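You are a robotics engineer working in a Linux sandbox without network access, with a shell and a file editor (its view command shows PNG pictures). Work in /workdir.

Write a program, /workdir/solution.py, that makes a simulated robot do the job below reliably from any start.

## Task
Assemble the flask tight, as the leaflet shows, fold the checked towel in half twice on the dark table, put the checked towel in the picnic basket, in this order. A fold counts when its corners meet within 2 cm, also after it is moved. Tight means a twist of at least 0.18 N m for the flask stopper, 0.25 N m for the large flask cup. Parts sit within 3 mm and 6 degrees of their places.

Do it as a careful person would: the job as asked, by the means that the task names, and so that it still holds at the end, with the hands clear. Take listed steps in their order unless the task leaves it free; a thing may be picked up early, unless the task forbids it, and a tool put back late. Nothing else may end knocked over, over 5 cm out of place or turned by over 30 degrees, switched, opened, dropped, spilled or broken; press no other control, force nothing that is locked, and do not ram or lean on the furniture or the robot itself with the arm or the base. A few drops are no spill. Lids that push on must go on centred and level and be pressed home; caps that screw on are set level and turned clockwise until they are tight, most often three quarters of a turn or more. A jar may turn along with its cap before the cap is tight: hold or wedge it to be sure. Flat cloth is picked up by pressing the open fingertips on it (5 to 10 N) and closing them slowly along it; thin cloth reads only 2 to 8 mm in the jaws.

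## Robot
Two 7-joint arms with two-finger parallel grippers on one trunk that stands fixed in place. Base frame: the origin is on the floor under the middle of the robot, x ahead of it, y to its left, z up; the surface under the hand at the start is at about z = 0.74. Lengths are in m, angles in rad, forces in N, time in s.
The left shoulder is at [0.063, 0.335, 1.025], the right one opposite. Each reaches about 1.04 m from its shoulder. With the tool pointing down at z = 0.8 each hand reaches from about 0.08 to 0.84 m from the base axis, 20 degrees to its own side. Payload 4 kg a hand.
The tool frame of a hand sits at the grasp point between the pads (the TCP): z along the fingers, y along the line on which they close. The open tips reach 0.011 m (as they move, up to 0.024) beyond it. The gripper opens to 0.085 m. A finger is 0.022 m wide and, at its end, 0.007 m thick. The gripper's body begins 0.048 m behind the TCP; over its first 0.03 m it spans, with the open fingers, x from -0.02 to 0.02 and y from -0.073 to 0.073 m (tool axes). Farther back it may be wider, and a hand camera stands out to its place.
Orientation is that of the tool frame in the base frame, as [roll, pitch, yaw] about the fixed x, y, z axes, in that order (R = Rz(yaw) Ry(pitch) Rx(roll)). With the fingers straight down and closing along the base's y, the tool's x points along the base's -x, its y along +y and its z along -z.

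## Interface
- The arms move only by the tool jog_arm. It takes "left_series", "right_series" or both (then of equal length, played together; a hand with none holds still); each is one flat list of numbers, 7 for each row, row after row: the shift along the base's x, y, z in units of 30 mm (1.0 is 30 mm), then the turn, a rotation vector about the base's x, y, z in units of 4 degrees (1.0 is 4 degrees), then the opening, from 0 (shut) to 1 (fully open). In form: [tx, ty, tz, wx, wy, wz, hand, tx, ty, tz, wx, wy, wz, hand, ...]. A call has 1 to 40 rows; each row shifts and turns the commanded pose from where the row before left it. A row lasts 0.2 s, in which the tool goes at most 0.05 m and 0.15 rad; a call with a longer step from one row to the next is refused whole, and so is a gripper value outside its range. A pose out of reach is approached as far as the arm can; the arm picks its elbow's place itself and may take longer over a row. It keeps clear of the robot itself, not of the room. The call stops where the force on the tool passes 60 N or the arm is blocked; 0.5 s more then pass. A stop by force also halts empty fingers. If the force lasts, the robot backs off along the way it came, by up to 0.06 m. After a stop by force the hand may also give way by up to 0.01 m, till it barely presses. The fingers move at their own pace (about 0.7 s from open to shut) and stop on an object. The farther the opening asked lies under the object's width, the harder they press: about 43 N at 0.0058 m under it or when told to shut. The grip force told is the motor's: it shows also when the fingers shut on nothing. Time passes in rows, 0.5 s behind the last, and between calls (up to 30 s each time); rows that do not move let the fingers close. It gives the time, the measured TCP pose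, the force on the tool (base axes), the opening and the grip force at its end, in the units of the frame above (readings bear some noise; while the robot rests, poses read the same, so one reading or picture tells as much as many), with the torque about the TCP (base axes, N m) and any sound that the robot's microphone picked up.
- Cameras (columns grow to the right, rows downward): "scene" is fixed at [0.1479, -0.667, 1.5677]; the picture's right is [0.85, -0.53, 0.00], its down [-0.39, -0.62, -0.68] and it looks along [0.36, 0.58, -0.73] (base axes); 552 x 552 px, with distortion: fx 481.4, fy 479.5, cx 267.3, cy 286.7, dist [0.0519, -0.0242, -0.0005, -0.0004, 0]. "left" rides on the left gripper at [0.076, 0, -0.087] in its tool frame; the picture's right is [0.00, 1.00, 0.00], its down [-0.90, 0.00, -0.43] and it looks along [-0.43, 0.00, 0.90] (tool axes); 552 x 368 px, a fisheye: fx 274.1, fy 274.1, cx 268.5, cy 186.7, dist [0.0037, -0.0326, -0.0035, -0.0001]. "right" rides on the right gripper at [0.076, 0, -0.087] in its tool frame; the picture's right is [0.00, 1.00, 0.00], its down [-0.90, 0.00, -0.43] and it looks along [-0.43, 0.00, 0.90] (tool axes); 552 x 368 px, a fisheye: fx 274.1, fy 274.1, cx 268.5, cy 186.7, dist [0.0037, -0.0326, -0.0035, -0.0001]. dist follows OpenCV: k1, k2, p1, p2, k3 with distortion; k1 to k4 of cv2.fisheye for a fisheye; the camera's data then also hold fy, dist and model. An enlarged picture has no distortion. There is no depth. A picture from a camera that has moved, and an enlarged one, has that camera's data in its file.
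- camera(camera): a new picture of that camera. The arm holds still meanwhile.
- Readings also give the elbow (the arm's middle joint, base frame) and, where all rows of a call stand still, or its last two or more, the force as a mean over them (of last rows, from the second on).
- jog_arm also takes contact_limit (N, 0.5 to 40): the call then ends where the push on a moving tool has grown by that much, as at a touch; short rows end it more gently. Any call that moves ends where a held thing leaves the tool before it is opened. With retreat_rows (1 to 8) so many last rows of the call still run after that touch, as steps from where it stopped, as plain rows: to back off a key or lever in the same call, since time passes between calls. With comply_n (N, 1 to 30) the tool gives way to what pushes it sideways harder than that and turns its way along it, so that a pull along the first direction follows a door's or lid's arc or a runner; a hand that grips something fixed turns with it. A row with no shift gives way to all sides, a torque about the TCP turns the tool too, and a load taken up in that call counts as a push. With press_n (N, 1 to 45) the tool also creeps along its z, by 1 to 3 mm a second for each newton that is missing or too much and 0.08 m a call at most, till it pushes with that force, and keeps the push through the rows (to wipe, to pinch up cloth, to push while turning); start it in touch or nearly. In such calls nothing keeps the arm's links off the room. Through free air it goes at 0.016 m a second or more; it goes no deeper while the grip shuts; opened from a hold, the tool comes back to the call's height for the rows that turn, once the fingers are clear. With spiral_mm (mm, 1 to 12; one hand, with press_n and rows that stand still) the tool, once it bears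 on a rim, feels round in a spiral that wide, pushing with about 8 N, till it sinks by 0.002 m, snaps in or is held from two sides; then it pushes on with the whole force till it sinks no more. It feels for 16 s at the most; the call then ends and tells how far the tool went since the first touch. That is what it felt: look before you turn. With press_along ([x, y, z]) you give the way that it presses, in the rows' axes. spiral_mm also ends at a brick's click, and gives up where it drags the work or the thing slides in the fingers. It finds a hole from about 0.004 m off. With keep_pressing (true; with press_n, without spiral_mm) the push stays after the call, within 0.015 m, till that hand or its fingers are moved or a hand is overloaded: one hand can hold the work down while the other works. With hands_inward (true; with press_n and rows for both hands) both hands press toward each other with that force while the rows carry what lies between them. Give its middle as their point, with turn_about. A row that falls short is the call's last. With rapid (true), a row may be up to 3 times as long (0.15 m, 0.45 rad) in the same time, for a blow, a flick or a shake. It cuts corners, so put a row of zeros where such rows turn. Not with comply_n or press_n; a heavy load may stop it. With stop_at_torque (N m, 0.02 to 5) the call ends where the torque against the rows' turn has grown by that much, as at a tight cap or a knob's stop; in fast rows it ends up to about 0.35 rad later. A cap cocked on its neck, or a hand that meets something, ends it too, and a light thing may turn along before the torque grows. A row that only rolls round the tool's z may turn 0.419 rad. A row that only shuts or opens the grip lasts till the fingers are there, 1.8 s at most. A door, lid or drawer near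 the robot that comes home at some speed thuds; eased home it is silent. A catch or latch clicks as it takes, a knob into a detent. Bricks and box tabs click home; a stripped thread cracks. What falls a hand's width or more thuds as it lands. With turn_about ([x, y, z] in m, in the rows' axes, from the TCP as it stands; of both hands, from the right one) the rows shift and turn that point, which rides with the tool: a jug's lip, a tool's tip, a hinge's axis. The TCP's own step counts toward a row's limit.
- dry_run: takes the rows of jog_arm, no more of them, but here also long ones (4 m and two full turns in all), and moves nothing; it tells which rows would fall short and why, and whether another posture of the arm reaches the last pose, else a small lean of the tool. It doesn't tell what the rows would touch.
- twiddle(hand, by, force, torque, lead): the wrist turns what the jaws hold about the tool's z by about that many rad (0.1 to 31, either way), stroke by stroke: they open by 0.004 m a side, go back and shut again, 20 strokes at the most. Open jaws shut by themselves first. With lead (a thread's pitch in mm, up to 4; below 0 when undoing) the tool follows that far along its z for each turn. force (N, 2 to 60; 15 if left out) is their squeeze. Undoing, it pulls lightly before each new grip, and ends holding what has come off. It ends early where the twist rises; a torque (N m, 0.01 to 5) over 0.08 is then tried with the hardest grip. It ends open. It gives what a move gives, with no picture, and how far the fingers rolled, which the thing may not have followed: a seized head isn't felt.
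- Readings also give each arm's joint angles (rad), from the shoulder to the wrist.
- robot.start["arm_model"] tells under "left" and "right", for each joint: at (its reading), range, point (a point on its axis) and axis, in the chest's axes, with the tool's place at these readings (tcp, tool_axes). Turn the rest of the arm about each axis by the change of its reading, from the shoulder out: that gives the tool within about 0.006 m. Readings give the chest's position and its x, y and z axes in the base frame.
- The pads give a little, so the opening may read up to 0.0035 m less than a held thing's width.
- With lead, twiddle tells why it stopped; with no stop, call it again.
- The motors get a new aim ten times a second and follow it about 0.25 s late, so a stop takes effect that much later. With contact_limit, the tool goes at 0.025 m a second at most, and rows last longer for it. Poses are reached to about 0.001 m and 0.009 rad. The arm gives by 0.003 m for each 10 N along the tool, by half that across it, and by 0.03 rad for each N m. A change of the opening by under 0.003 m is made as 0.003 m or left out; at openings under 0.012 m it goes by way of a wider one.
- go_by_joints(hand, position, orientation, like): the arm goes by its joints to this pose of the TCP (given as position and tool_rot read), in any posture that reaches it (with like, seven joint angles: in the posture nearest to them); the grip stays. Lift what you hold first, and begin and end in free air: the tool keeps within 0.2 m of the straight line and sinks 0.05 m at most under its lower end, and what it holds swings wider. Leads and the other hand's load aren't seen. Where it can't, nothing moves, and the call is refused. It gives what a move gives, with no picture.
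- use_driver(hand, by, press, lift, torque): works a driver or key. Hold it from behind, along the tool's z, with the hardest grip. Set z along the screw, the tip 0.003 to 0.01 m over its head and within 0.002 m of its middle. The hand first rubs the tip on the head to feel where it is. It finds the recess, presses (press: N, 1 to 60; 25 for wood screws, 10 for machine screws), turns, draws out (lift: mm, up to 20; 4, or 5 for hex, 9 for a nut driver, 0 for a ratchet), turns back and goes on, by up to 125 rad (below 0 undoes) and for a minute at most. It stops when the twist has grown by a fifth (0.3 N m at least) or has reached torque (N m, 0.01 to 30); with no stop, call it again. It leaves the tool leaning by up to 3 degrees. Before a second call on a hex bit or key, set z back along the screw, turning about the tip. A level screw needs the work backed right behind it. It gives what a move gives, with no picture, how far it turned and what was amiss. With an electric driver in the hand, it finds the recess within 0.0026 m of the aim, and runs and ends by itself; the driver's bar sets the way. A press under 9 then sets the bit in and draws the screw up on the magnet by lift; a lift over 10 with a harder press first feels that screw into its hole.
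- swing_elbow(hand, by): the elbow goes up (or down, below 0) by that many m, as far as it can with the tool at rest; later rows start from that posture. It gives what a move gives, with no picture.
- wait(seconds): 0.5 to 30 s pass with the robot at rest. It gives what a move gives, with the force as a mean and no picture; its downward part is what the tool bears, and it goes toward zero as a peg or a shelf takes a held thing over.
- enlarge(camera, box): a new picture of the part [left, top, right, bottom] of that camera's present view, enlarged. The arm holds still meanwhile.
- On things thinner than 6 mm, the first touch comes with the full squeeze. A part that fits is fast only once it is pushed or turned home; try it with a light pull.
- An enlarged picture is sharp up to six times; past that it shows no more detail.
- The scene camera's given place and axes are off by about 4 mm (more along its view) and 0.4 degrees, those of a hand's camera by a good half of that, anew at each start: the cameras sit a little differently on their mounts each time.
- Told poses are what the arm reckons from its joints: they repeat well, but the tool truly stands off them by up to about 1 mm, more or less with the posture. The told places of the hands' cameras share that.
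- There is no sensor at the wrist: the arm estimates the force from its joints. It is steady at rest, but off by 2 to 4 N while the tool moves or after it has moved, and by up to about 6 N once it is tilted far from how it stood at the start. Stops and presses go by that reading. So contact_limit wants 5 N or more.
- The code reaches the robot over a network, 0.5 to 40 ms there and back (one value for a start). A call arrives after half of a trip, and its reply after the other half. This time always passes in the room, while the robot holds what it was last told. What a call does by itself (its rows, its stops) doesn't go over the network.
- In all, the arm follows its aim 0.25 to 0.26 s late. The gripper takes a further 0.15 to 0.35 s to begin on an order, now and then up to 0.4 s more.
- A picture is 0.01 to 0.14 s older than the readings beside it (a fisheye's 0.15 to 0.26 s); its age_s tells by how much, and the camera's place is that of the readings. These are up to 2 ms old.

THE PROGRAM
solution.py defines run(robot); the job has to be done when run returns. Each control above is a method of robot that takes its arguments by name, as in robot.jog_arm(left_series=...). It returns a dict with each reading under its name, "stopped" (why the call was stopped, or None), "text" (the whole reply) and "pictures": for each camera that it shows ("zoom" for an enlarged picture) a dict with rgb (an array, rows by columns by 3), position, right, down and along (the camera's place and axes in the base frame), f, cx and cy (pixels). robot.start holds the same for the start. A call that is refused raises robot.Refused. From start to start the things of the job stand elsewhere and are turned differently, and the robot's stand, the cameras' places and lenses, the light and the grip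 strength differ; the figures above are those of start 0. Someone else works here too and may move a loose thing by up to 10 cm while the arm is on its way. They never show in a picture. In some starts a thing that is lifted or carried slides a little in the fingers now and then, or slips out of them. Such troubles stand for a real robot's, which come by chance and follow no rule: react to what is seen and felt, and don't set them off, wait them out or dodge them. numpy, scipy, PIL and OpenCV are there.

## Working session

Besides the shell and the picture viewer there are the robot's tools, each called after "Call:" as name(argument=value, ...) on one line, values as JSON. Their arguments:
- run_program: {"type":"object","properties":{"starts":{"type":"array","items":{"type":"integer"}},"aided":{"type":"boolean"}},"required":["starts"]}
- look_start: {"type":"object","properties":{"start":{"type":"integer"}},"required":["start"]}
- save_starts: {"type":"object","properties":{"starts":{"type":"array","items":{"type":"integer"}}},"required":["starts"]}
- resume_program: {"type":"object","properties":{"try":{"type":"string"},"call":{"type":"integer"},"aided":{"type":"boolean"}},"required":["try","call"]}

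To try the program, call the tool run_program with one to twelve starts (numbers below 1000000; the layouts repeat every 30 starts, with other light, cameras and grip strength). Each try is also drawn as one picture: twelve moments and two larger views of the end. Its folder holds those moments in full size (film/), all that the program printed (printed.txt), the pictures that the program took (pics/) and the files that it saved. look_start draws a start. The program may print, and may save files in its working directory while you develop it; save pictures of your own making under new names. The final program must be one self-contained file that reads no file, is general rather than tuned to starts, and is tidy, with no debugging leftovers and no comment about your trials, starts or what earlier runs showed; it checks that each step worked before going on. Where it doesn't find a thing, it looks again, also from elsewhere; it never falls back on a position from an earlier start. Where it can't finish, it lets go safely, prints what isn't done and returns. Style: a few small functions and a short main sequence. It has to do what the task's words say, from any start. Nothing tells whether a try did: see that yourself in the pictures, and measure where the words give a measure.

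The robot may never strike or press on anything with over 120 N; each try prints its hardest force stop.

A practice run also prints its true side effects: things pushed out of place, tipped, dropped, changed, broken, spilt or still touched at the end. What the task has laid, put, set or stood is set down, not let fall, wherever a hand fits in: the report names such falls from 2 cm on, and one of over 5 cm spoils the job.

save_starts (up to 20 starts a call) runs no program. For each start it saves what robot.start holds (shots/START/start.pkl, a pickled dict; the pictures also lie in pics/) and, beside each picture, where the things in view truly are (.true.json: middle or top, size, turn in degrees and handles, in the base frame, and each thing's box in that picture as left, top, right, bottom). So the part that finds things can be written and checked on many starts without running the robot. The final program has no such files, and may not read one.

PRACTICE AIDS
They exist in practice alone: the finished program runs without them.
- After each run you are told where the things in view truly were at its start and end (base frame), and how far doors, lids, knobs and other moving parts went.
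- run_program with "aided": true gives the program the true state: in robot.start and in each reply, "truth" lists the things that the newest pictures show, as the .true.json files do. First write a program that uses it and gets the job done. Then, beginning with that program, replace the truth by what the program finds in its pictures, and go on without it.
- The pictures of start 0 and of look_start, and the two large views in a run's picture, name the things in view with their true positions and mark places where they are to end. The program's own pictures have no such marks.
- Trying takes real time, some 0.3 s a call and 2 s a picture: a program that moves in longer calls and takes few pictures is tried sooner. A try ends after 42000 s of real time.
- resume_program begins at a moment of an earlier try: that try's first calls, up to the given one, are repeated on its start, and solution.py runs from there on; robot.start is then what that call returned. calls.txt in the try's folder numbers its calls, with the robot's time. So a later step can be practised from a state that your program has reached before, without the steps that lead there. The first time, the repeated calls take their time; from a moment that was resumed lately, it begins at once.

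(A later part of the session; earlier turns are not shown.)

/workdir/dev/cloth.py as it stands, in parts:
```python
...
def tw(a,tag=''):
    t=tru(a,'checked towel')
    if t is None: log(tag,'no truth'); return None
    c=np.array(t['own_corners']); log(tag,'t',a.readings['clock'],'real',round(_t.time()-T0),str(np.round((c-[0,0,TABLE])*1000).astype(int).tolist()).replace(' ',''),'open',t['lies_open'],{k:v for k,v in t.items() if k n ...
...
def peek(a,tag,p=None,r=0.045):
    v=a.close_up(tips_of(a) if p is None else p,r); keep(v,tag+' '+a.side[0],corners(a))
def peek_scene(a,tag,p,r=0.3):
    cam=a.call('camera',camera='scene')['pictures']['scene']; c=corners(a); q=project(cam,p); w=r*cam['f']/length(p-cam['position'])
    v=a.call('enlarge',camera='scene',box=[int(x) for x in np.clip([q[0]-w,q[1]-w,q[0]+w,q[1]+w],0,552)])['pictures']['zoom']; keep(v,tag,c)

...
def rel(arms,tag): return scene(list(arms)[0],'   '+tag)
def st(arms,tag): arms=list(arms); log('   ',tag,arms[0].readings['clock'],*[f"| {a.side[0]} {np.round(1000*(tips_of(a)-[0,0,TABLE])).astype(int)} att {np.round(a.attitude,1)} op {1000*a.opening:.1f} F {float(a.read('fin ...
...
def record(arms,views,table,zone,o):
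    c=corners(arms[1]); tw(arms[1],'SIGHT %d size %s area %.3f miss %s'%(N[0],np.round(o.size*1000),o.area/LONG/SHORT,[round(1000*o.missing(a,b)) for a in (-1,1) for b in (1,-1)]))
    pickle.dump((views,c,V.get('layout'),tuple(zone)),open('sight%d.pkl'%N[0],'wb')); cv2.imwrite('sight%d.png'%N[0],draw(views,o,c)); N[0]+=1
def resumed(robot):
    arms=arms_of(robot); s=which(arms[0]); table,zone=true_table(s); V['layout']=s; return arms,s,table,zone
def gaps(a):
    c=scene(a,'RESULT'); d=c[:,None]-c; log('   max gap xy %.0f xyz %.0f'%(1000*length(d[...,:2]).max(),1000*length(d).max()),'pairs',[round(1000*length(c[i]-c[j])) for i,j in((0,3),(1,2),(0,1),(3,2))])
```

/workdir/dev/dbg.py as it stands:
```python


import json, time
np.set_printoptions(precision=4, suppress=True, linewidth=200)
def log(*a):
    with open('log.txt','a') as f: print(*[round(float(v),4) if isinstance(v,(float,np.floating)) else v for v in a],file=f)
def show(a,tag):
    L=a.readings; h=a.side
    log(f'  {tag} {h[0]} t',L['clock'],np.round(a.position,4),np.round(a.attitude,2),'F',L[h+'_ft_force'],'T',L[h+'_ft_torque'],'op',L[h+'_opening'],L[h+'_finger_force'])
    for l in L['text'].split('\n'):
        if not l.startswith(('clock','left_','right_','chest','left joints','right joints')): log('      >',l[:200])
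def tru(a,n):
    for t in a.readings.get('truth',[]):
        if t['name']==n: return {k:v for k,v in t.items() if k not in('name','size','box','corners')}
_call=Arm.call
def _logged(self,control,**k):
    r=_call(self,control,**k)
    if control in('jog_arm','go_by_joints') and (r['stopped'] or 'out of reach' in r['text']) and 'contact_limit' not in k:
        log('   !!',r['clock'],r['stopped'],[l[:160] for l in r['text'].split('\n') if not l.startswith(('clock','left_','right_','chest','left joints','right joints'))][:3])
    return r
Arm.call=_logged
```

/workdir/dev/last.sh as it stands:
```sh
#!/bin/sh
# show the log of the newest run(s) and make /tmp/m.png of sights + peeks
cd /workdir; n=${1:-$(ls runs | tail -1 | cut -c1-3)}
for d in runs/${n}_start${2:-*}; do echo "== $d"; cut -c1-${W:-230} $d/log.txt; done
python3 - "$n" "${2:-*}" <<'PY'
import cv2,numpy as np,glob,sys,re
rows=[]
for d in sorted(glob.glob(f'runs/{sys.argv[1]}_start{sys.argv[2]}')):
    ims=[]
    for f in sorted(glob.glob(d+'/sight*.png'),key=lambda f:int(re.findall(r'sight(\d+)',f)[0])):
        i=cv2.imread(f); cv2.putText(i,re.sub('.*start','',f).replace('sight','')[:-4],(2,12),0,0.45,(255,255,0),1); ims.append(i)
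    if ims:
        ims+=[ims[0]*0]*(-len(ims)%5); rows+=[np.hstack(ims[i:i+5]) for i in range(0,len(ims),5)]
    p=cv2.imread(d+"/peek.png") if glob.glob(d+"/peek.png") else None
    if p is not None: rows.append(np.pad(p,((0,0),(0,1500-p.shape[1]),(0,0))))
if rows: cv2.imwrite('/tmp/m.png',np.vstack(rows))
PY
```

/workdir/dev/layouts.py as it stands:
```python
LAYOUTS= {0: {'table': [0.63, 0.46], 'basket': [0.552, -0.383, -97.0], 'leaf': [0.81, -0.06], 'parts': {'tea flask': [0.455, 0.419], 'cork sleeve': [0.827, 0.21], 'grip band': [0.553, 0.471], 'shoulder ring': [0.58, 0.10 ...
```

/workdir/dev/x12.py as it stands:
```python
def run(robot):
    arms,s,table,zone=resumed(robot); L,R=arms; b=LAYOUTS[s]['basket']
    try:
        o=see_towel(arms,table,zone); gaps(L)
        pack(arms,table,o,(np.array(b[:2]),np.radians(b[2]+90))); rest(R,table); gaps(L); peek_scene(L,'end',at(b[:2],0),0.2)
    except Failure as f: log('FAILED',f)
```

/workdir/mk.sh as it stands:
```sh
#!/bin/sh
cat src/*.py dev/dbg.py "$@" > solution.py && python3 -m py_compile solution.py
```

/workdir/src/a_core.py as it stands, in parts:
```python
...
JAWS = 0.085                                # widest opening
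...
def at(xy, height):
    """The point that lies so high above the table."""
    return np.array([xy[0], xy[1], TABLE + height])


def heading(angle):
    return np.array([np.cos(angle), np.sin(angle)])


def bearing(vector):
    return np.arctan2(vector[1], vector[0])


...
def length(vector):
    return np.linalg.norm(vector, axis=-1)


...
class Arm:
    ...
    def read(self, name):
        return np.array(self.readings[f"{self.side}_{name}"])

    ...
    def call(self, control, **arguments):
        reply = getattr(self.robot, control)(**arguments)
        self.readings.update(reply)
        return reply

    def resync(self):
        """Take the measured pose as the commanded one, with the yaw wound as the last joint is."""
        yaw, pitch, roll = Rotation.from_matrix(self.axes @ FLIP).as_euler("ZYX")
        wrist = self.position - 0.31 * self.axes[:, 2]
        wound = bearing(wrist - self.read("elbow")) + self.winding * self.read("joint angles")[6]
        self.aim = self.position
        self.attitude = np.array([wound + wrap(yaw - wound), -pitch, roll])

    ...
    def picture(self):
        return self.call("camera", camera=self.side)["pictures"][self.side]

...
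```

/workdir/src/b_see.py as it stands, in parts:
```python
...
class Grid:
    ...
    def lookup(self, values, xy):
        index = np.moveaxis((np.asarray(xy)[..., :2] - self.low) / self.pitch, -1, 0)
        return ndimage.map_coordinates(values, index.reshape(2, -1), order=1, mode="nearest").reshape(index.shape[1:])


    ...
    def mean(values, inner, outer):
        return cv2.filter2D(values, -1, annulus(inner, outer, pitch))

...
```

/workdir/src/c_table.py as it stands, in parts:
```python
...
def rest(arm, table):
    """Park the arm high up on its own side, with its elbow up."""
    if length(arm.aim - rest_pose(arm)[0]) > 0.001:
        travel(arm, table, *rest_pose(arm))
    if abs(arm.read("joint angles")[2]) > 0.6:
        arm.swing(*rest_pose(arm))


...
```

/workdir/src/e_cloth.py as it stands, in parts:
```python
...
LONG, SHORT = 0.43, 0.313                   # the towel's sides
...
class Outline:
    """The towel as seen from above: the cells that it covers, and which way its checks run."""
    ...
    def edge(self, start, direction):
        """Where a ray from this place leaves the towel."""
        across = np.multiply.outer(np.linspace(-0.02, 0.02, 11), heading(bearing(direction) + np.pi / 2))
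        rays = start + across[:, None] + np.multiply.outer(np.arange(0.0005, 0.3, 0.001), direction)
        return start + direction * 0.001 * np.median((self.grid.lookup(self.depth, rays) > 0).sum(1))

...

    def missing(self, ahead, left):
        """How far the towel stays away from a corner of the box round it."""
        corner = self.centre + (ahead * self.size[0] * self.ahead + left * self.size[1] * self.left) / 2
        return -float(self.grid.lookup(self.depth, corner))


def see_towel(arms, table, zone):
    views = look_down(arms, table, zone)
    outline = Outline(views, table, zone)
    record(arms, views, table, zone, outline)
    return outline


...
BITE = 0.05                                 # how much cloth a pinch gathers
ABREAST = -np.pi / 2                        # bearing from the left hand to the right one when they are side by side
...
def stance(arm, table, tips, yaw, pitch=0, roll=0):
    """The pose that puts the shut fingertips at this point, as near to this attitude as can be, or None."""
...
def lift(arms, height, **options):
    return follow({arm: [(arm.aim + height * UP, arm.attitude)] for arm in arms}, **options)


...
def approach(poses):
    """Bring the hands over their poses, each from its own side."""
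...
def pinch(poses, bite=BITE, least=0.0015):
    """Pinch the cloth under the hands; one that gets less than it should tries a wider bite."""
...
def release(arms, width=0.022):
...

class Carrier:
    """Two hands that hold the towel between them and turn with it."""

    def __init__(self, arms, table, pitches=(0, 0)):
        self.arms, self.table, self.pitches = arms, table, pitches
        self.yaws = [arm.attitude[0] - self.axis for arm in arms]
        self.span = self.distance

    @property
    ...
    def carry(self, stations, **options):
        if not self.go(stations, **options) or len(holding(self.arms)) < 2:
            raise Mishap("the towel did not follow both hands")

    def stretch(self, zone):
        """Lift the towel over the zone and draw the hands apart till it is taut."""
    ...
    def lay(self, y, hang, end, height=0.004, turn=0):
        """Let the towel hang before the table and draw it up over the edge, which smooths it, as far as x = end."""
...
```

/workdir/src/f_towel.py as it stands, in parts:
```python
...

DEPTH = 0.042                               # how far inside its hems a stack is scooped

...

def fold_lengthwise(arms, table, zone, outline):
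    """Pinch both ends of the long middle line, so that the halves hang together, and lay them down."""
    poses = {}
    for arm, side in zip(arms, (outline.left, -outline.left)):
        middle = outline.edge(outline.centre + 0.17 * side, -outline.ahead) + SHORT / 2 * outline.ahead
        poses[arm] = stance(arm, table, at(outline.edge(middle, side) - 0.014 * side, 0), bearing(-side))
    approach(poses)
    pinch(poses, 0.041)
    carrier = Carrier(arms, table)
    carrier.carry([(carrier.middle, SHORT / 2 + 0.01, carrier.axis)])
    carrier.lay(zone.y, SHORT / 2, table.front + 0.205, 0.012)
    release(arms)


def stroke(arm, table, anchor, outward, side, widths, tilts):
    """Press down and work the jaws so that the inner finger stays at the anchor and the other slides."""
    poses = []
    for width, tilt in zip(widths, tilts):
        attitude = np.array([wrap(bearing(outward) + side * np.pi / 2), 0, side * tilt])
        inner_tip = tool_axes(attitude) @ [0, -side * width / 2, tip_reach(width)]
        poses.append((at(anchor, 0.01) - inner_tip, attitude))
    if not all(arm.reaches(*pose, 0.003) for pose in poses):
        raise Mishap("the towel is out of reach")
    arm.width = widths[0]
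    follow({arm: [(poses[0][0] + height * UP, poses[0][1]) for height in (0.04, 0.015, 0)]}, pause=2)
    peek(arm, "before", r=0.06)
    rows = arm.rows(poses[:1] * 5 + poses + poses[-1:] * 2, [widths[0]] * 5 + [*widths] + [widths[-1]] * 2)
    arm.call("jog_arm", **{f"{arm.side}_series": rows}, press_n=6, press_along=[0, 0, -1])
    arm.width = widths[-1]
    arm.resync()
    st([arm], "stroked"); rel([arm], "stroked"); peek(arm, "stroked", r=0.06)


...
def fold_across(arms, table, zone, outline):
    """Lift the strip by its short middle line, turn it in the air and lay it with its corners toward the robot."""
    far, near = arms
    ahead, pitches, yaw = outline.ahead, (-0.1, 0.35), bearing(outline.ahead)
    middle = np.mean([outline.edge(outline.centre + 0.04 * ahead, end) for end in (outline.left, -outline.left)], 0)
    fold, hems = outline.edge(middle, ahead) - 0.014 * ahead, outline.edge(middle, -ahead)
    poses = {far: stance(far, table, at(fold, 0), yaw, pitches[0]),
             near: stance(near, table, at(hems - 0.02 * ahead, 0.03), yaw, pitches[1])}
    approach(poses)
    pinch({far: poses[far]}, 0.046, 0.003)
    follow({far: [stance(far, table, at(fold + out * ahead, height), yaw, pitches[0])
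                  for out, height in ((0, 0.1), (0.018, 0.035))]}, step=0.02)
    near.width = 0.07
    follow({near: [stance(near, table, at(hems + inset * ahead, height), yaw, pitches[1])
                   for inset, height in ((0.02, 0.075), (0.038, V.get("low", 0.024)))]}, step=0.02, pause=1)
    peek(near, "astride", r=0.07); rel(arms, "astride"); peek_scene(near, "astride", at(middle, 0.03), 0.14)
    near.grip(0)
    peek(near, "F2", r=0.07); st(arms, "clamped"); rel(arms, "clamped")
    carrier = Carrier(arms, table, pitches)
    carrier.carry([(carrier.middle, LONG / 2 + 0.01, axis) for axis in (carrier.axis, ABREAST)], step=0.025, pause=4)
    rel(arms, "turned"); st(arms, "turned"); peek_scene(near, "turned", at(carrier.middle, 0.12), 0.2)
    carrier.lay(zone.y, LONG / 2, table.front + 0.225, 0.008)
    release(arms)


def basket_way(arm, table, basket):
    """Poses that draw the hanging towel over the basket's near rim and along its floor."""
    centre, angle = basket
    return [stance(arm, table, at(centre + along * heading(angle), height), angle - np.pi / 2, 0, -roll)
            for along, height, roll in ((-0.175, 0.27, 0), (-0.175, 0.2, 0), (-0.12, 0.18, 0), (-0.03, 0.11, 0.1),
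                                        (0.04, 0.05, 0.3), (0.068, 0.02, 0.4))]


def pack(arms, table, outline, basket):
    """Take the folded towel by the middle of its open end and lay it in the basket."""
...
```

Call:
resume_program(try="034_start2", call=160, aided=true)

```text
start 2: the program ran to its end; ended at 397 s after 67 calls; force stops 0; side effects: none; picture: runs/051_start2/film.png
truly, at the start (base frame, m): tea flask middle [0.514, 0.281, 0.821], turned 170.0 degrees; cork sleeve middle [0.651, 0.192, 0.77], turned -117.0 degrees; grip band middle [0.392, 0.292, 0.749], turned -10.0 degrees; shoulder ring middle [0.513, 0.378, 0.745], turned 99.0 degrees; leaf infuser middle [0.707, 0.432, 0.765], turned 135.0 degrees; stopper seal middle [0.559, 0.093, 0.746], turned -3.0 degrees; small flask cup middle [0.542, 0.171, 0.764], turned -117.0 degrees; flask stopper middle [0.611, 0.275, 0.751], turned -125.0 degrees; large flask cup middle [0.635, 0.383, 0.771], turned -4.0 degrees; checked towel middle [0.547, -0.132, 0.762], its own corners [[0.534, -0.098, 0.741], [0.655, -0.196, 0.772], [0.568, -0.145, 0.798], [0.458, -0.041, 0.741]], 23% lying open; dark table top [0.58, 0.41, 0.74], turned -90.0 degrees; picnic basket top [0.512, -0.433, 0.745], turned -93.0 degrees; flask leaflet middle [0.757, -0.14, 0.883], turned -89.0 degrees
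truly, at the end (base frame, m): tea flask middle [0.74, 0.37, 0.821], turned -130.0 degrees; cork sleeve middle [0.74, 0.15, 0.77], turned -49.0 degrees; grip band middle [0.759, 0.219, 0.749], turned -113.0 degrees; shoulder ring middle [0.75, 0.49, 0.745], turned 176.0 degrees; leaf infuser middle [0.707, 0.432, 0.765], turned 135.0 degrees; stopper seal middle [0.6, 0.489, 0.746], turned 108.0 degrees; small flask cup middle [0.641, 0.419, 0.764], turned -66.0 degrees; flask stopper middle [0.67, 0.49, 0.752], turned -14.0 degrees; large flask cup middle [0.759, 0.29, 0.771], turned 82.0 degrees; checked towel middle [0.489, -0.432, 0.755], its own corners [[0.608, -0.366, 0.746], [0.445, -0.449, 0.748], [0.603, -0.362, 0.746], [0.607, -0.369, 0.747]], 26% lying open; dark table top [0.58, 0.41, 0.74], turned -90.0 degrees; picnic basket top [0.513, -0.433, 0.745], turned -93.0 degrees; picnic basket middle [0.513, -0.433, 0.767], turned -93.0 degrees; yellow vented lid middle [0.415, 0.59, 0.75], turned -90.0 degrees; airlock bell middle [0.51, 0.6, 0.755], turned -90.0 degrees; red airlock middle [0.63, 0.543, 0.778], turned -90.0 degrees
```

```bash
cd /workdir && dev/last.sh
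```

```text
== runs/051_start2
SIGHT 0 size [159. 438.] area 0.495 miss [18, 10, 13, 3] t 313.0 real 13 [[406,212,1],[402,-215,15],[407,-225,1],[404,210,1]] open 0.5 
RESULT t 313.0 real 14 [[406,212,1],[402,-215,15],[407,-225,1],[404,210,1]] open 0.5 
   max gap xy 437 xyz 437 pairs [3, 18, 427, 435]
    hover 316.9 | l [539   0  12] att [ 0.  -0.1 -0. ] op 46.5 F 0 Fz -0.8
    closed 322.2 | l [542   0   3] att [ 0.  -0.1 -0. ] op 3.6 F 28 Fz 8.1
    lifted 46 324.5 | l [539   0  17] att [ 0.  -0.1 -0. ] op 3.6 F 28 Fz -1.6
   astride t 330.3 real 86 [[433,170,1],[432,-169,15],[438,-179,1],[430,167,1]] open 0.39 
    clamped 332.1 | l [555   0  30] att [ 0.  -0.1 -0. ] op 3.6 F 27 Fz 0.9 | r [437  -2  29] att [ 0.   0.3 -0. ] op 3.9 F 28 Fz 0.8
   clamped t 332.1 real 101 [[433,170,1],[434,-170,15],[438,-179,1],[430,167,1]] open 0.39 
   turned t 337.7 real 143 [[492,-85,28],[510,-100,48],[494,-86,22],[485,-77,24]] open 0.06 
    turned 337.7 | l [493  57 220] att [ 1.6 -0.1 -0. ] op 3.3 F 27 Fz -0.2 | r [495 -60 230] att [ 1.6  0.3 -0. ] op 3.6 F 27 Fz -0.7
   laid t 342.8 real 187 [[354,-86,3],[376,-101,1],[356,-88,2],[354,-81,3]] open 0.25 
SIGHT 1 size [223. 168.] area 0.253 miss [8, 15, 16, 9] t 354.1 real 219 [[355,-86,3],[376,-101,1],[356,-88,2],[355,-81,3]] open 0.25 
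RESULT t 354.1 real 221 [[355,-86,3],[376,-101,1],[356,-88,2],[355,-81,3]] open 0.25 
   max gap xy 29 xyz 29 pairs [5, 24, 26, 7]
    stroked 374.2 | r [393  -3   5] att [ 1.6 -0.  -0.3] op 7.5 F 27 Fz 6.8
   stroked t 374.2 real 261 [[365,-67,7],[382,-91,1],[363,-70,2],[365,-63,11]] open 0.24 
   lifted t 378.1 real 287 [[502,-68,282],[524,74,80],[489,-62,270],[505,-62,286]] open 0.08 
    hang 378.1 | r [523   2 268] att [ 1.6 -0.  -0. ] op 7.2 F 25 Fz -0.5
   down t 388.4 real 358 [[607,-369,6],[444,-449,8],[603,-364,6],[606,-374,6]] open 0.25 
RESULT t 396.6 real 384 [[608,-366,6],[445,-449,8],[603,-362,6],[607,-369,7]] open 0.26 
   max gap xy 183 xyz 183 pairs [3, 180, 183, 8]
```

View /tmp/m.png

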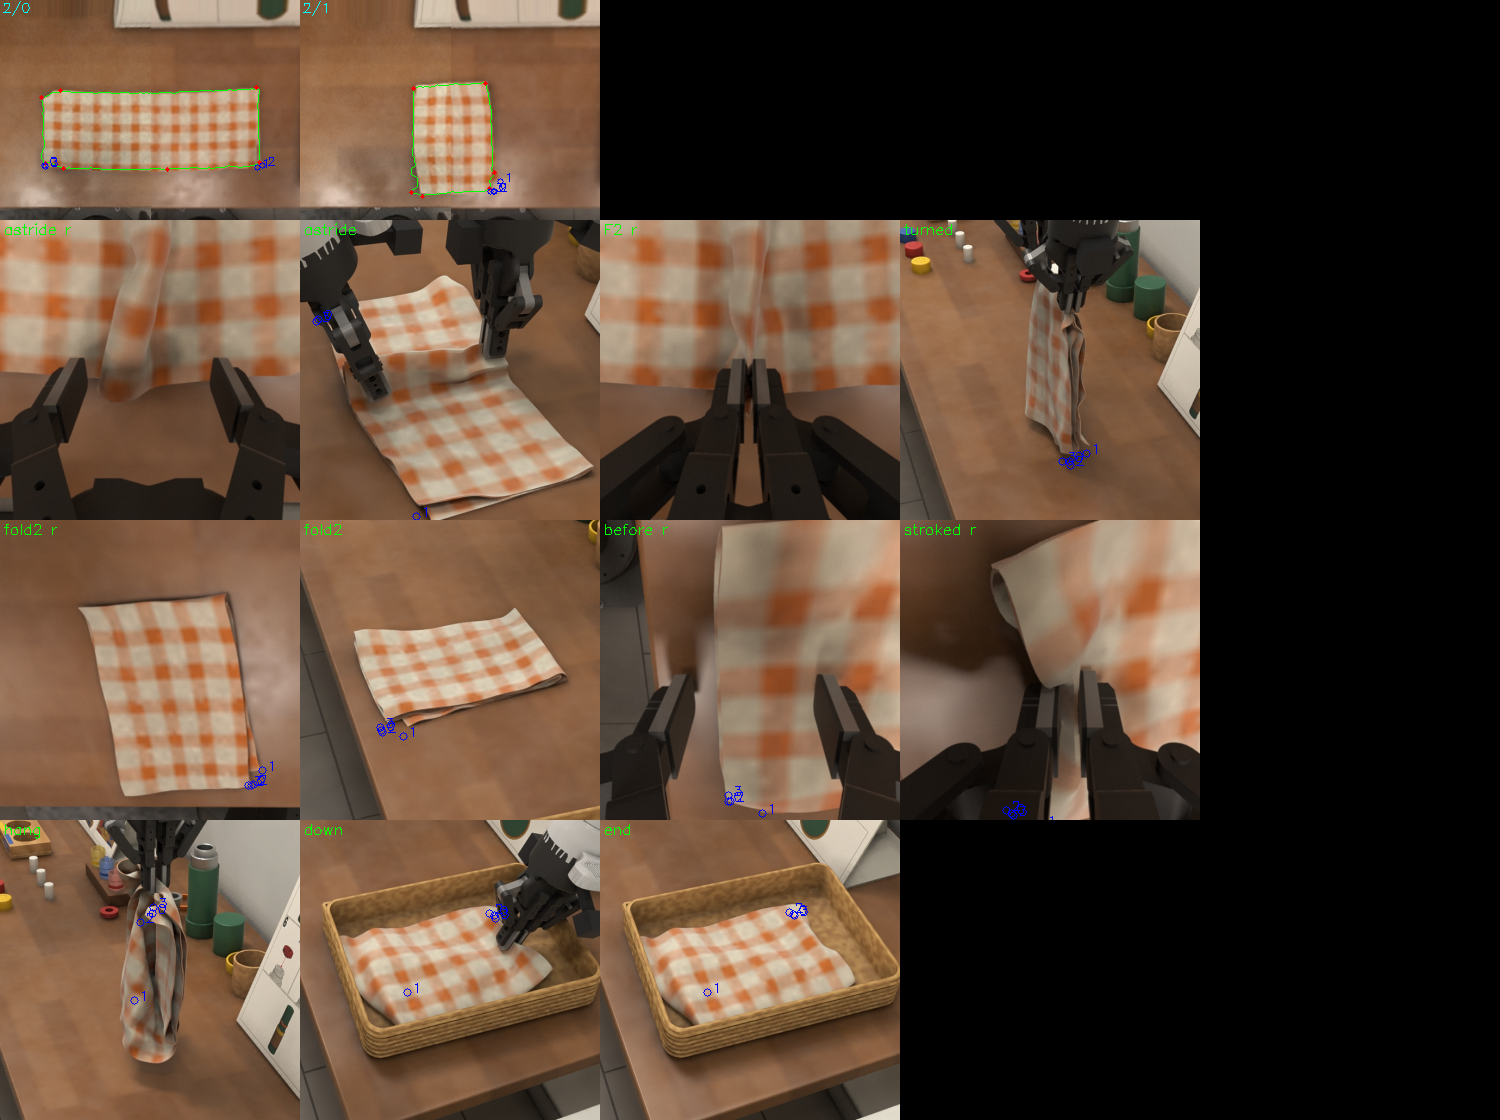

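```bash
cd /workdir; nproc; grep -n -A16 "def spread\b\|def spread(" dev/*.py | head -50; cat dev/x10.py | head -30; grep -l spread_out dev/x*.py
```

```text
2
dev/old_cloth.py:128:def spread(arms,n,force=4,wide=0.056):
dev/old_cloth.py-129-    k=7; d=np.array(n)*wide/2/k
dev/old_cloth.py-130-    press_move(arms,[(0,0,0)]*2+[(*d,w) for w in np.linspace(wide/k,wide,k)]+[(0,0,wide)]*2,force); st(arms,'spread')
dev/old_cloth.py-131-    shift(arms,0.05*UP,step=0.015,pause=1)
dev/old_cloth.py-132-def fold_lead(table,arms,n,L,start,free,tag,back=0.036,side=0.014):
dev/old_cloth.py-133-    """held hem's outward normal n; L half length; free: truth indexes of the free corners per arm"""
dev/old_cloth.py-134-    n=np.array(n,float); P=[tips_of(a)[:2] for a in arms]; u0=np.mean(P,0)@n
dev/old_cloth.py-135-    W=lambda pts:[[(p+n*(u-p@n),h) for u,h in pts] for p in P]
dev/old_cloth.py-136-    tips_to(table,arms,W([(u0-0.3*L,L),(u0-0.6*L,2*L+0.01),(start,2*L+0.01)]),0.035,3); rel(arms,tag+' hang')
dev/old_cloth.py-137-    tips_to(table,arms,W([(start-0.04,2*L-0.03),(start-0.75*L,1.45*L),(start-L-0.05,L-0.01),(start-L-0.07,L-0.035)]),0.02,2); c=rel(arms,tag+' half'); peek_scene(arms[0],'half',tips_of(arms[0])*0.5+tips_of(arms[1])*0.5-0.1*UP)
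dev/old_cloth.py-138-    for ang in ((90,70,50,30,),(15,)):
dev/old_cloth.py-139-        ways=[]
dev/old_cloth.py-140-        for a,k,sg in zip(arms,free,(1,-1)):
dev/old_cloth.py-141-            t=c[free[1],:2]-c[free[0],:2] if callable(free) is False and None not in free else None
dev/old_cloth.py-142-            if None in free: kk=[q for q in free if q is not None][0]; hem=np.array(P[arms.index(a)]); hem=hem+n*(c[kk,:2]@n-hem@n); end=hem-n*back
dev/old_cloth.py-143-            else: end=c[k,:2]-n*back+sg*side*t/length(t)
dev/old_cloth.py-144-            r=L-back; crease=end-n*r
def trial(arms,table,specs,force=7,tag=''):
    c=scene(arms[0],'now')[:,:2]; ey=(c[1]-c[0]+c[2]-c[3]); ey/=length(ey); ex=heading(bearing(ey)+np.pi/2)
    o=(c[0]+c[1])/2-ey*LONG/2
    poses={}; bites={}
    for a,(u,v,bite,turn) in zip(arms,specs):
        poses[a]=stance(a,table,at(o+u*ey+v*ex,0),bearing(ey)+turn); bites[a]=a.width=bite
    follow({a:[(p+0.06*UP,t),(p+0.01*UP,t)] for a,(p,t) in poses.items()},step=0.045,pause=1)
    n=int(max(bites.values())/0.007)
    rows={a:[float(x) for w in [b]*4+list(np.linspace(b,0,n+1)[1:])+[0,0] for x in (0,0,0,0,0,0,w/JAWS)] for a,b in bites.items()}
    arms[0].call('jog_arm',**{a.side+'_series':r for a,r in rows.items()},press_n=force,press_along=[0,0,-1])
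    for a in arms: a.width=0; a.resync()
    log('TRIAL',specs,force); st(arms,'closed'); lift(arms,0.003,pause=2); lift(arms,0.022,step=0.015,pause=1); st(arms,'lifted')
    for a,sp in zip(arms,specs): peek(a,'%d/%d'%(1000*sp[1],1000*sp[2]),r=0.04)
    follow({a:[(p+0.003*UP,t)] for a,(p,t) in poses.items()})
    rows={a:[float(x) for w in [0]+list(np.linspace(0,b,n+1)[1:])+[b] for x in (0,0,0,0,0,0,w/JAWS)] for a,b in bites.items()}
    arms[0].call('jog_arm',**{a.side+'_series':r for a,r in rows.items()},press_n=4,press_along=[0,0,-1])
    for a in arms: a.width=bites[a]; a.resync()
    lift(arms,0.04)
def run(robot):
    arms,s,table,zone=resumed(robot); H=np.pi
    trial(arms,table,[(0.014,0.020,0.050,0),(0.24,0.025,0.060,H)])
    trial(arms,table,[(0.19,0.030,0.050,0),(0.416,0.014,0.050,H)])
    trial(arms,table,[(0.10,0.030,0.060,0),(0.33,0.039,0.060,H)])
    trial(arms,table,[(0.014,0.147,0.050,0),(0.416,0.147,0.060,H)])
    trial(arms,table,[(0.10,0.166,0.044,0),(0.33,0.166,0.050,H)])
    trial(arms,table,[(0.020,0.25,0.050,H/2),(0.41,0.25,0.040,H/2)])
```

```bash
cd /workdir && cut -c1-170 runs/028_start2/log.txt | grep -v "^    " | head -30; head -c 900 dev/x6.py; ls runs | tr '\n' ' ' | cut -c1-1500
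```

```text
 t 274.5 real 3 corners [[347, 215, 1], [344, -207, 14], [658, -203, 12], [634, 219, 4]] open 0.97 top 0.754 {}
pinched t 291.4 real 52 corners [[342, 199, 1], [359, -196, 58], [650, -193, 36], [641, 202, 4]] open 0.94 top 0.798 {}
   !! 295.6 None ['left hand out of reach, approached as far as the arm can: row 14 (row 14: the arm would meet the other arm; short by 0.025 m and 0.07 rad)']
f1 hang t 295.6 real 67 corners [[343, -109, 36], [359, -101, 458], [649, -73, 441], [637, -64, 34]] open 0.09 top 1.198 {}
   !! 297.4 None ['left hand out of reach, approached as far as the arm can: row 4 (row 4: the arm would meet the other arm; short by 0.017 m and 0.017 rad)']
f1 half t 297.4 real 75 corners [[361, -129, 1], [360, -131, 421], [649, -117, 417], [658, -114, 9]] open 0.08 top 1.161 {}
f1 arc t 304.1 real 102 corners [[358, -118, 1], [376, -68, 110], [649, -56, 89], [638, -73, 1]] open 0.41 top 0.85 {}
f1 arc t 306.1 real 110 corners [[358, -118, 1], [372, -80, 34], [629, -41, 13], [638, -73, 1]] open 0.41 top 0.775 {}
f1 done t 310.3 real 126 corners [[357, -117, 1], [361, -104, 13], [645, -62, 20], [638, -81, 1]] open 0.41 top 0.775 {}
pinched t 325.7 real 181 corners [[339, -110, 49], [367, -109, 75], [625, -68, 19], [619, -84, 1]] open 0.37 top 0.824 {}
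def inward(g,m,xy,d=0.027):
    near=g.xy[m&(length(g.xy-xy)<0.04)]
    v=near.mean(0)-xy; return xy+d*v/length(v)
def run(robot):
    arms=L,R=arms_of(robot); s,table,zone=prelude(arms)
    for it in range(4):
        g,m,c=sight(arms,table,zone)
        d=[length(c[i]-c[(i+1)%4]) for i in range(4)]; log('sides',d)
        if min(d[0],d[2])>0.40 and min(d[1],d[3])>0.26: break
        depth=ndimage.distance_transform_edt(m)*g.pitch; out=ndimage.distance_transform_edt(~m)*g.pitch
        free=[k for k in range(4) if c[k,2]<TABLE+0.008 and c[k,2]>TABLE-0.003 and (g.lookup(m.astype(float),c[k,:2]+0.02*SPOKES[:,:2]).mean()<0.4) and g.lookup(out,c[k,:2])<0.012] if it else []
        log('free',free)
        pairs=[p for p in ((0,1),(2,3),(1,2),(3,0)) if set(p)<=set(free) and length(c[p[0]]-c[p[1]])>0.15]
        pts=g.xy[depth>0.018]
        if pairs: P=[inward(g,m,c[k,:2]) for k in pairs[0]]002_start1 004_start0 005_start0 006_start0 007_start0 008_start2 008_start6 009_start2 009_start5 010_start2 011_start0 011_start1 011_start10 011_start13 011_start15 011_start19 011_start21 011_start22 011_start29 011_start3 011_start4 011_start8 012_start2 013_start2 014_start2 015_start2 016_start2 017_start0 017_start2 017_start21 017_start22 017_start29 017_start9 018_start2 019_start2 020_start2 021_start1 021_start16 021_start17 021_start18 021_start21 021_start28 022_start10 022_start13 022_start2 022_start21 022_start29 022_start5 023_start2 024_start2 025_start2 026_start2 027_start2 028_start2 029_start2 030_start2 031_start2 032_start2 033_start2 034_start2 035_start2 036_start2 037_start2 038_start2 039_start2 040_start2 041_start2 042_start2 043_start2 044_start2 045_start2 046_start2 047_start2 048_start2 049_start2 050_start2 051_start2 
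```

```bash
cd /workdir && cp src/f_towel.py dev/old_f_ridge.py && python3 - <<'PY'
s=open('src/e_cloth.py').read()
s=s.replace('''    def missing(self, ahead, left):''','''    def near_corners(self):
        """The left and right corner on the robot's side, where the edges would meet, and how much is missing there."""
        cells = self.grid.xy[self.mask]
        rough = [cells[np.argmax(cells @ [-1, side])] for side in (1, -1)]
        corners = []
        for place, side in zip(rough, (1, -1)):
            outward = [heading(bearing(rough[1] - rough[0]) + turn) for turn in (-np.pi / 2, (side + 1) * np.pi / 2)]
            inner = place - 0.04 * sum(outward)
            corners.append(sum(self.edge(inner, direction) for direction in outward) - inner)
        return np.array(corners), -self.grid.lookup(self.depth, np.array(corners)).min()

    def missing(self, ahead, left):''')
s=s.replace('''class Carrier:''','''def unpinch(arms, outward):
    """Press the held hem on the table and open the fingers toward its edge, which smooths out the pinch."""
    widths = np.arange(0, BITE, 0.006)
    shifts = np.diff(widths, prepend=0) / 2
    rows = [0.0] * 21 + [float(value) for width, shift in zip(widths, shifts)
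                         for value in (*shift * outward / 0.03, 0, 0, 0, 0, width / JAWS)]
    arms[0].call("jog_arm", **{f"{arm.side}_series": rows for arm in arms}, press_n=4, press_along=[0, 0, -1])
    for arm in arms:
        arm.width = widths[-1]
        arm.resync()
    lift(arms, 0.07, step=0.02)


class Carrier:''')
open('src/e_cloth.py','w').write(s)

s=open('src/f_towel.py').read()
s=s.replace("DEPTH = 0.042 ","TAB = 0.039                                 # how much of a hem a pinch takes up\nDEPTH = 0.061 ")
s=s.replace('''def fold_lengthwise(''','''def fold_back(carrier, table, zone):
    """The towel has just been drawn onto the table by one long hem: if the other lies clean, lay this one on it."""
    arms, laid, half = carrier.arms, carrier.middle, SHORT / 2 - TAB
    carrier.carry([(laid - [half * (1 - np.cos(angle)), 0], 0.005 + half * np.sin(angle), ABREAST)
                   for angle in (0.6, 1.2)], pause=3)
    views = [arm.picture() for arm in arms]
    outline = Outline(views, table, zone)
    corners, missing = outline.near_corners()
    record(arms, views * 2, table, zone, outline); peek(arms[0], "held"); peek(arms[1], "held")
    axis, hem = bearing(corners[1] - corners[0]), corners.mean(0)
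    ahead = heading(axis + np.pi / 2)
    log("trailing", np.round(1000 * corners).tolist(), "missing", missing, "len", length(corners[1] - corners[0]), "reach", (laid - hem) @ ahead, "aside", (laid - hem) @ heading(axis))
    if missing > 0.009 or abs(length(corners[1] - corners[0]) - LONG) > 0.014 or (laid - hem) @ ahead < SHORT - TAB - 0.012:
        carrier.carry([(laid, 0.004, ABREAST)])
        release(arms)
        return False
    carrier.carry([(hem + (SHORT / 2 + half * np.cos(angle)) * ahead, 0.008 + 0.92 * half * np.sin(angle), axis)
                   for angle in np.linspace(0.5, 1, 4) * np.pi], step=0.02, pause=2)
    rel(arms, "over"); st(arms, "over"); peek(arms[0], "over"); peek(arms[1], "over")
    unpinch(arms, -ahead)
    peek(arms[0], "free", at(corners[0], 0), 0.06); peek(arms[1], "free", at(corners[1], 0), 0.06)
    return True


def fold_lengthwise(''')
open('src/f_towel.py','w').write(s)
open('dev/x15.py','w').write('''def run(robot):
    arms,s,table,zone=resumed(robot); L,R=arms; b=LAYOUTS[s]['basket']
    try:
        for k in range(2):
            o=see_towel(arms,table,zone); C,m=o.near_corners(); log('near',np.round(1000*C).tolist(),m)
            axis=bearing(C[1]-C[0]); ahead=heading(axis+np.pi/2)
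            poses={a:stance(a,table,at(c+0.02*ahead+0.014*sg*heading(axis),0),yaw) for a,c,sg,yaw in zip(arms,C,(1,-1),(axis,axis+np.pi))}
            approach(poses); pinch(poses); c=Carrier(arms,table); c.stretch(zone); c.lay(zone.y,SHORT,min(zone.far-0.02,table.front+0.32))
            if fold_back(c,table,zone): break
        else: return
        o=see_towel(arms,table,zone); gaps(L); peek_scene(L,'fold1',at(o.centre,0),0.26)
        fold_across(arms,table,zone,o); o=see_towel(arms,table,zone); gaps(L); peek(R,'fold2',at(o.centre,0),0.15); peek_scene(L,'fold2',at(o.centre,0),0.18)
        pack(arms,table,o,(np.array(b[:2]),np.radians(b[2]+90))); rest(R,table); gaps(L); peek_scene(L,'end',at(b[:2],0),0.2)
    except Failure as f: log('FAILED',f)
''')
s=open('src/f_towel.py').read()
s=s.replace('''    peek(near, "astride", r=0.07); rel(arms, "astride"); peek_scene(near, "astride", at(middle, 0.03), 0.14)\n''','''    peek(near, "astride", r=0.07)\n''').replace('''peek(near, "F2", r=0.07); ''','').replace('''    peek(arm, "before", r=0.06)\n''','')
s=s.replace("(0.068, 0.02, 0.4))","(0.05, 0.02, 0.4))").replace("(0.04, 0.05, 0.3)","(0.025, 0.05, 0.3)")
open('src/f_towel.py','w').write(s)
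PY
./mk.sh dev/layouts.py dev/cloth.py dev/x15.py
```

```text
(no output)
```

Call:
resume_program(try="022_start2", call=140, aided=true)

```text
start 2: the program ran to its end; ended at 366 s after 55 calls; force stops 0; side effects: none; picture: runs/052_start2/film.png
truly, at the start (base frame, m): tea flask middle [0.514, 0.281, 0.821], turned 170.0 degrees; cork sleeve middle [0.651, 0.192, 0.77], turned -117.0 degrees; grip band middle [0.392, 0.292, 0.749], turned -10.0 degrees; shoulder ring middle [0.513, 0.378, 0.745], turned 99.0 degrees; leaf infuser middle [0.707, 0.432, 0.765], turned 135.0 degrees; stopper seal middle [0.559, 0.093, 0.746], turned -3.0 degrees; small flask cup middle [0.542, 0.171, 0.764], turned -117.0 degrees; flask stopper middle [0.611, 0.275, 0.751], turned -125.0 degrees; large flask cup middle [0.635, 0.383, 0.771], turned -4.0 degrees; checked towel middle [0.547, -0.132, 0.762], its own corners [[0.534, -0.098, 0.741], [0.655, -0.196, 0.772], [0.568, -0.145, 0.798], [0.458, -0.041, 0.741]], 23% lying open; dark table top [0.58, 0.41, 0.74], turned -90.0 degrees; picnic basket top [0.512, -0.433, 0.745], turned -93.0 degrees; flask leaflet middle [0.757, -0.14, 0.883], turned -89.0 degrees
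truly, at the end (base frame, m): tea flask middle [0.74, 0.37, 0.821], turned -130.0 degrees; cork sleeve middle [0.74, 0.15, 0.77], turned -49.0 degrees; grip band middle [0.759, 0.219, 0.749], turned -113.0 degrees; stopper seal middle [0.6, 0.489, 0.746], turned 108.0 degrees; large flask cup middle [0.759, 0.29, 0.771], turned 82.0 degrees; checked towel middle [0.531, 0.001, 0.741], its own corners [[0.388, 0.225, 0.741], [0.37, -0.207, 0.746], [0.637, -0.222, 0.745], [0.655, 0.206, 0.764]], 91% lying open; dark table top [0.58, 0.41, 0.74], turned -90.0 degrees; picnic basket top [0.512, -0.433, 0.745], turned -93.0 degrees; flask leaflet middle [0.757, -0.14, 0.883], turned -89.0 degrees; picnic basket middle [0.512, -0.433, 0.767], turned -93.0 degrees; drying block middle [0.63, 0.605, 0.753], turned -90.0 degrees; airlock bell middle [0.51, 0.6, 0.755], turned -90.0 degrees
```

```bash
cd /workdir && W=170 dev/last.sh
```

```text
== runs/052_start2
SIGHT 0 size [314. 432.] area 0.980 miss [18, 11, 18, 6] t 278.9 real 671 [[347,215,1],[344,-207,14],[658,-203,12],[634,219,4]] open 0.97 
near [[344.0, 220.0], [348.0, -207.0]] 0.0117
    hover 284.8 | l [365 207  11] att [-1.6 -0.  -0. ] op 50.1 F 0 Fz 1.5 | r [ 368 -193   11] att [ 1.6 -0.  -0. ] op 50.4 F 0 Fz 0.1
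    closed 294.7 | l [364 207   1] att [-1.6 -0.   0. ] op 3.6 F 6 Fz 8.6 | r [ 370 -192    2] att [ 1.6 -0.  -0. ] op 11.7 F 24 Fz 9.3
    weak 295.8 | l [364 207   2] att [-1.6 -0.   0. ] op 2.7 F 5 Fz 0.5
    eased 297.0 | l [364 207   2] att [-1.6 -0.   0. ] op 3.9 F 1 Fz 0.2
    lifted 50 299.6 | l [365 207  18] att [-1.6 -0.   0. ] op 2.4 F 28 Fz -1.2 | r [ 368 -193   18] att [ 1.6 -0.  -0. ] op 11.7 F 25 Fz -0.3
    taut 0.410 303.9 | l [450 208 377] att [-1.6  0.  -0. ] op 2.4 F 28 Fz -1.3 | r [ 447 -210  376] att [1.6 0.  0. ] op 11.1 F 23 Fz -0.3
   laid t 310.7 real 767 [[650,213,3],[647,-219,11],[384,-233,1],[368,198,7]] open 0.9 
SIGHT 1 size [198. 178.] area 0.225 miss [17, 8, 28, 27] t 313.6 real 779 [[577,214,114],[574,-219,119],[388,-231,1],[376,198,7]] open 0.66 
trailing [[381.0, -54.0], [389.0, -231.0]] missing 0.0144 len 0.1771 reach 0.2727 aside -0.1308
SIGHT 2 size [287. 437.] area 0.909 miss [12, 9, 2, 4] t 328.2 real 809 [[643,215,3],[646,-219,7],[390,-232,1],[376,198,8]] open 0.9 
near [[378.0, 203.0], [393.0, -229.0]] 0.0059
    hover 333.9 | l [398 192  10] att [-1.5 -0.  -0. ] op 50.4 F 0 Fz -0.6 | r [ 414 -216   12] att [ 1.6 -0.  -0. ] op 50.1 F 0 Fz 0.1
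    closed 342.6 | l [400 192   2] att [-1.5 -0.   0. ] op 2.7 F 22 Fz 8.7 | r [ 414 -215    2] att [ 1.6  0.  -0. ] op 2.7 F 13 Fz 9.4
    weak 343.7 | r [ 413 -216    2] att [ 1.6  0.  -0. ] op 2.7 F 13 Fz 0.4
    eased 344.9 | r [ 413 -216    2] att [ 1.6  0.  -0. ] op 3.6 F 1 Fz 0.1
    lifted 50 347.1 | l [397 192  17] att [-1.5 -0.   0. ] op 2.7 F 22 Fz -2.7 | r [ 413 -216   19] att [ 1.6  0.  -0. ] op 2.4 F 28 Fz 0.5
    taut 0.409 350.9 | l [448 208 376] att [-1.6 -0.  -0. ] op 2.7 F 22 Fz -0.5 | r [ 450 -209  377] att [ 1.6 -0.   0. ] op 2.4 F 28 Fz 0.3
   laid t 357.7 real 908 [[383,225,1],[367,-209,5],[650,-221,11],[650,208,19]] open 0.9 
SIGHT 3 size [214. 176.] area 0.239 miss [9, 14, 21, 28] t 360.5 real 922 [[388,225,1],[370,-207,6],[574,-222,116],[575,208,131]] open 0.67 
trailing [[392.0, 224.0], [383.0, 52.0]] missing 0.0127 len 0.1722 reach 0.2694 aside 0.1249
```

View /tmp/m.png

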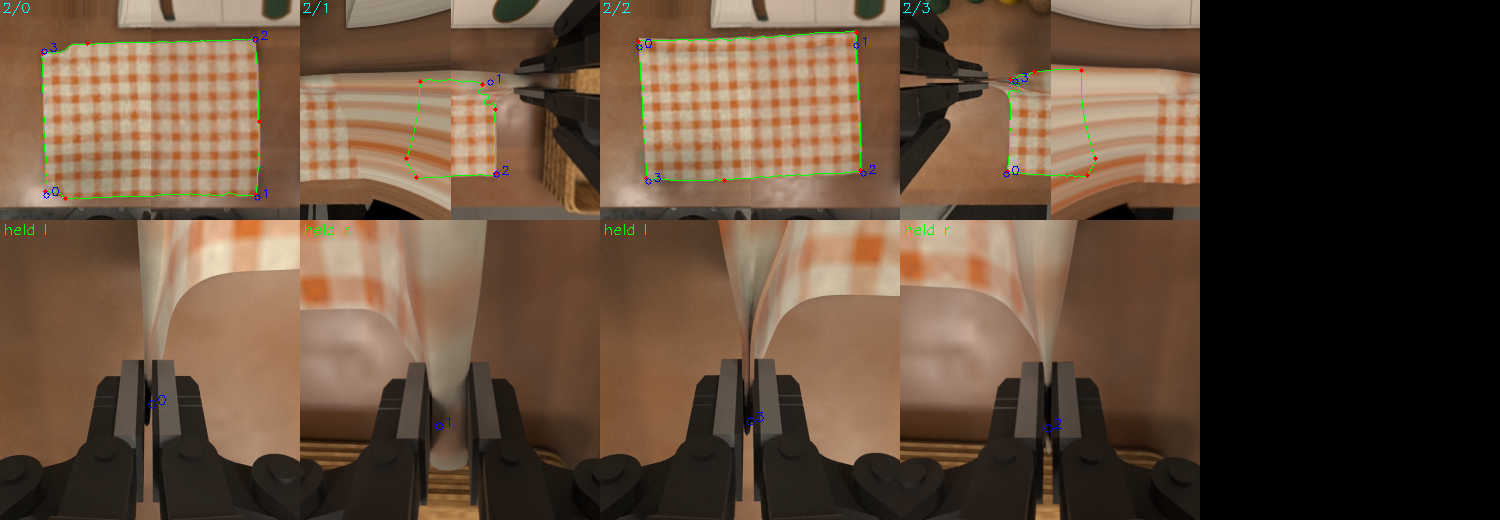

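```bash
cd /workdir && python3 - <<'PY'
s=open('src/e_cloth.py').read()
a=s.index("    def near_corners(self):"); b=s.index("    def missing(self")
s=s[:a]+'''    def near_corner(self, side, angle=0):
        """Where the edges meet on the robot's side, left (1) or right (-1), and how far the cloth stays from there."""
        outward = -heading(angle), heading(angle + side * np.pi / 2)
        cells = self.grid.xy[self.mask]
        inner = cells[np.argmax(cells @ sum(outward))] - 0.04 * sum(outward)
        place = sum(self.edge(inner, direction) for direction in outward) - inner
        return place, -float(self.grid.lookup(self.depth, place))

'''+s[b:]
open('src/e_cloth.py','w').write(s)
s=open('src/f_towel.py').read()
s=s.replace('''    views = [arm.picture() for arm in arms]
    outline = Outline(views, table, zone)
    corners, missing = outline.near_corners()
    record(arms, views * 2, table, zone, outline); peek(arms[0], "held"); peek(arms[1], "held")
''','''    sightings = [Outline([arm.picture()], table, zone).near_corner(-arm.winding) for arm in arms]
    corners, missing = np.array([place for place, _ in sightings]), max(gap for _, gap in sightings)
    tw(arms[1], "held")
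''')
open('src/f_towel.py','w').write(s)
s=open('dev/x15.py').read()
s=s.replace("C,m=o.near_corners();","C,m=zip(*[o.near_corner(k,bearing(o.ahead)) for k in (1,-1)]); C=np.array(C);")
open('dev/x15.py','w').write(s)
PY
./mk.sh dev/layouts.py dev/cloth.py dev/x15.py
```

```text
(no output)
```

Call:
resume_program(try="022_start2", call=140, aided=true)

```text
start 2: the program ran to its end; ended at 356 s after 53 calls; force stops 0; side effects: picnic towel is still touched; picture: runs/053_start2/film.png
truly, at the start (base frame, m): tea flask middle [0.514, 0.281, 0.821], turned 170.0 degrees; cork sleeve middle [0.651, 0.192, 0.77], turned -117.0 degrees; grip band middle [0.392, 0.292, 0.749], turned -10.0 degrees; shoulder ring middle [0.513, 0.378, 0.745], turned 99.0 degrees; leaf infuser middle [0.707, 0.432, 0.765], turned 135.0 degrees; stopper seal middle [0.559, 0.093, 0.746], turned -3.0 degrees; small flask cup middle [0.542, 0.171, 0.764], turned -117.0 degrees; flask stopper middle [0.611, 0.275, 0.751], turned -125.0 degrees; large flask cup middle [0.635, 0.383, 0.771], turned -4.0 degrees; checked towel middle [0.547, -0.132, 0.762], its own corners [[0.534, -0.098, 0.741], [0.655, -0.196, 0.772], [0.568, -0.145, 0.798], [0.458, -0.041, 0.741]], 23% lying open; dark table top [0.58, 0.41, 0.74], turned -90.0 degrees; picnic basket top [0.512, -0.433, 0.745], turned -93.0 degrees; flask leaflet middle [0.757, -0.14, 0.883], turned -89.0 degrees
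truly, at the end (base frame, m): tea flask middle [0.74, 0.37, 0.821], turned -130.0 degrees; cork sleeve middle [0.74, 0.15, 0.77], turned -49.0 degrees; grip band middle [0.759, 0.219, 0.749], turned -113.0 degrees; shoulder ring middle [0.75, 0.49, 0.745], turned 176.0 degrees; leaf infuser middle [0.707, 0.432, 0.765], turned 135.0 degrees; stopper seal middle [0.6, 0.489, 0.746], turned 108.0 degrees; small flask cup middle [0.641, 0.419, 0.764], turned -66.0 degrees; flask stopper middle [0.67, 0.49, 0.752], turned -14.0 degrees; large flask cup middle [0.759, 0.29, 0.771], turned 82.0 degrees; checked towel middle [0.478, 0.023, 0.845], its own corners [[0.427, 0.027, 0.747], [0.48, 0.002, 0.742], [0.481, -0.002, 0.741], [0.437, 0.022, 0.741]], 9% lying open; dark table top [0.58, 0.41, 0.74], turned -90.0 degrees; picnic basket top [0.512, -0.433, 0.745], turned -93.0 degrees; flask leaflet middle [0.757, -0.14, 0.883], turned -89.0 degrees; picnic basket middle [0.512, -0.433, 0.767], turned -93.0 degrees
```

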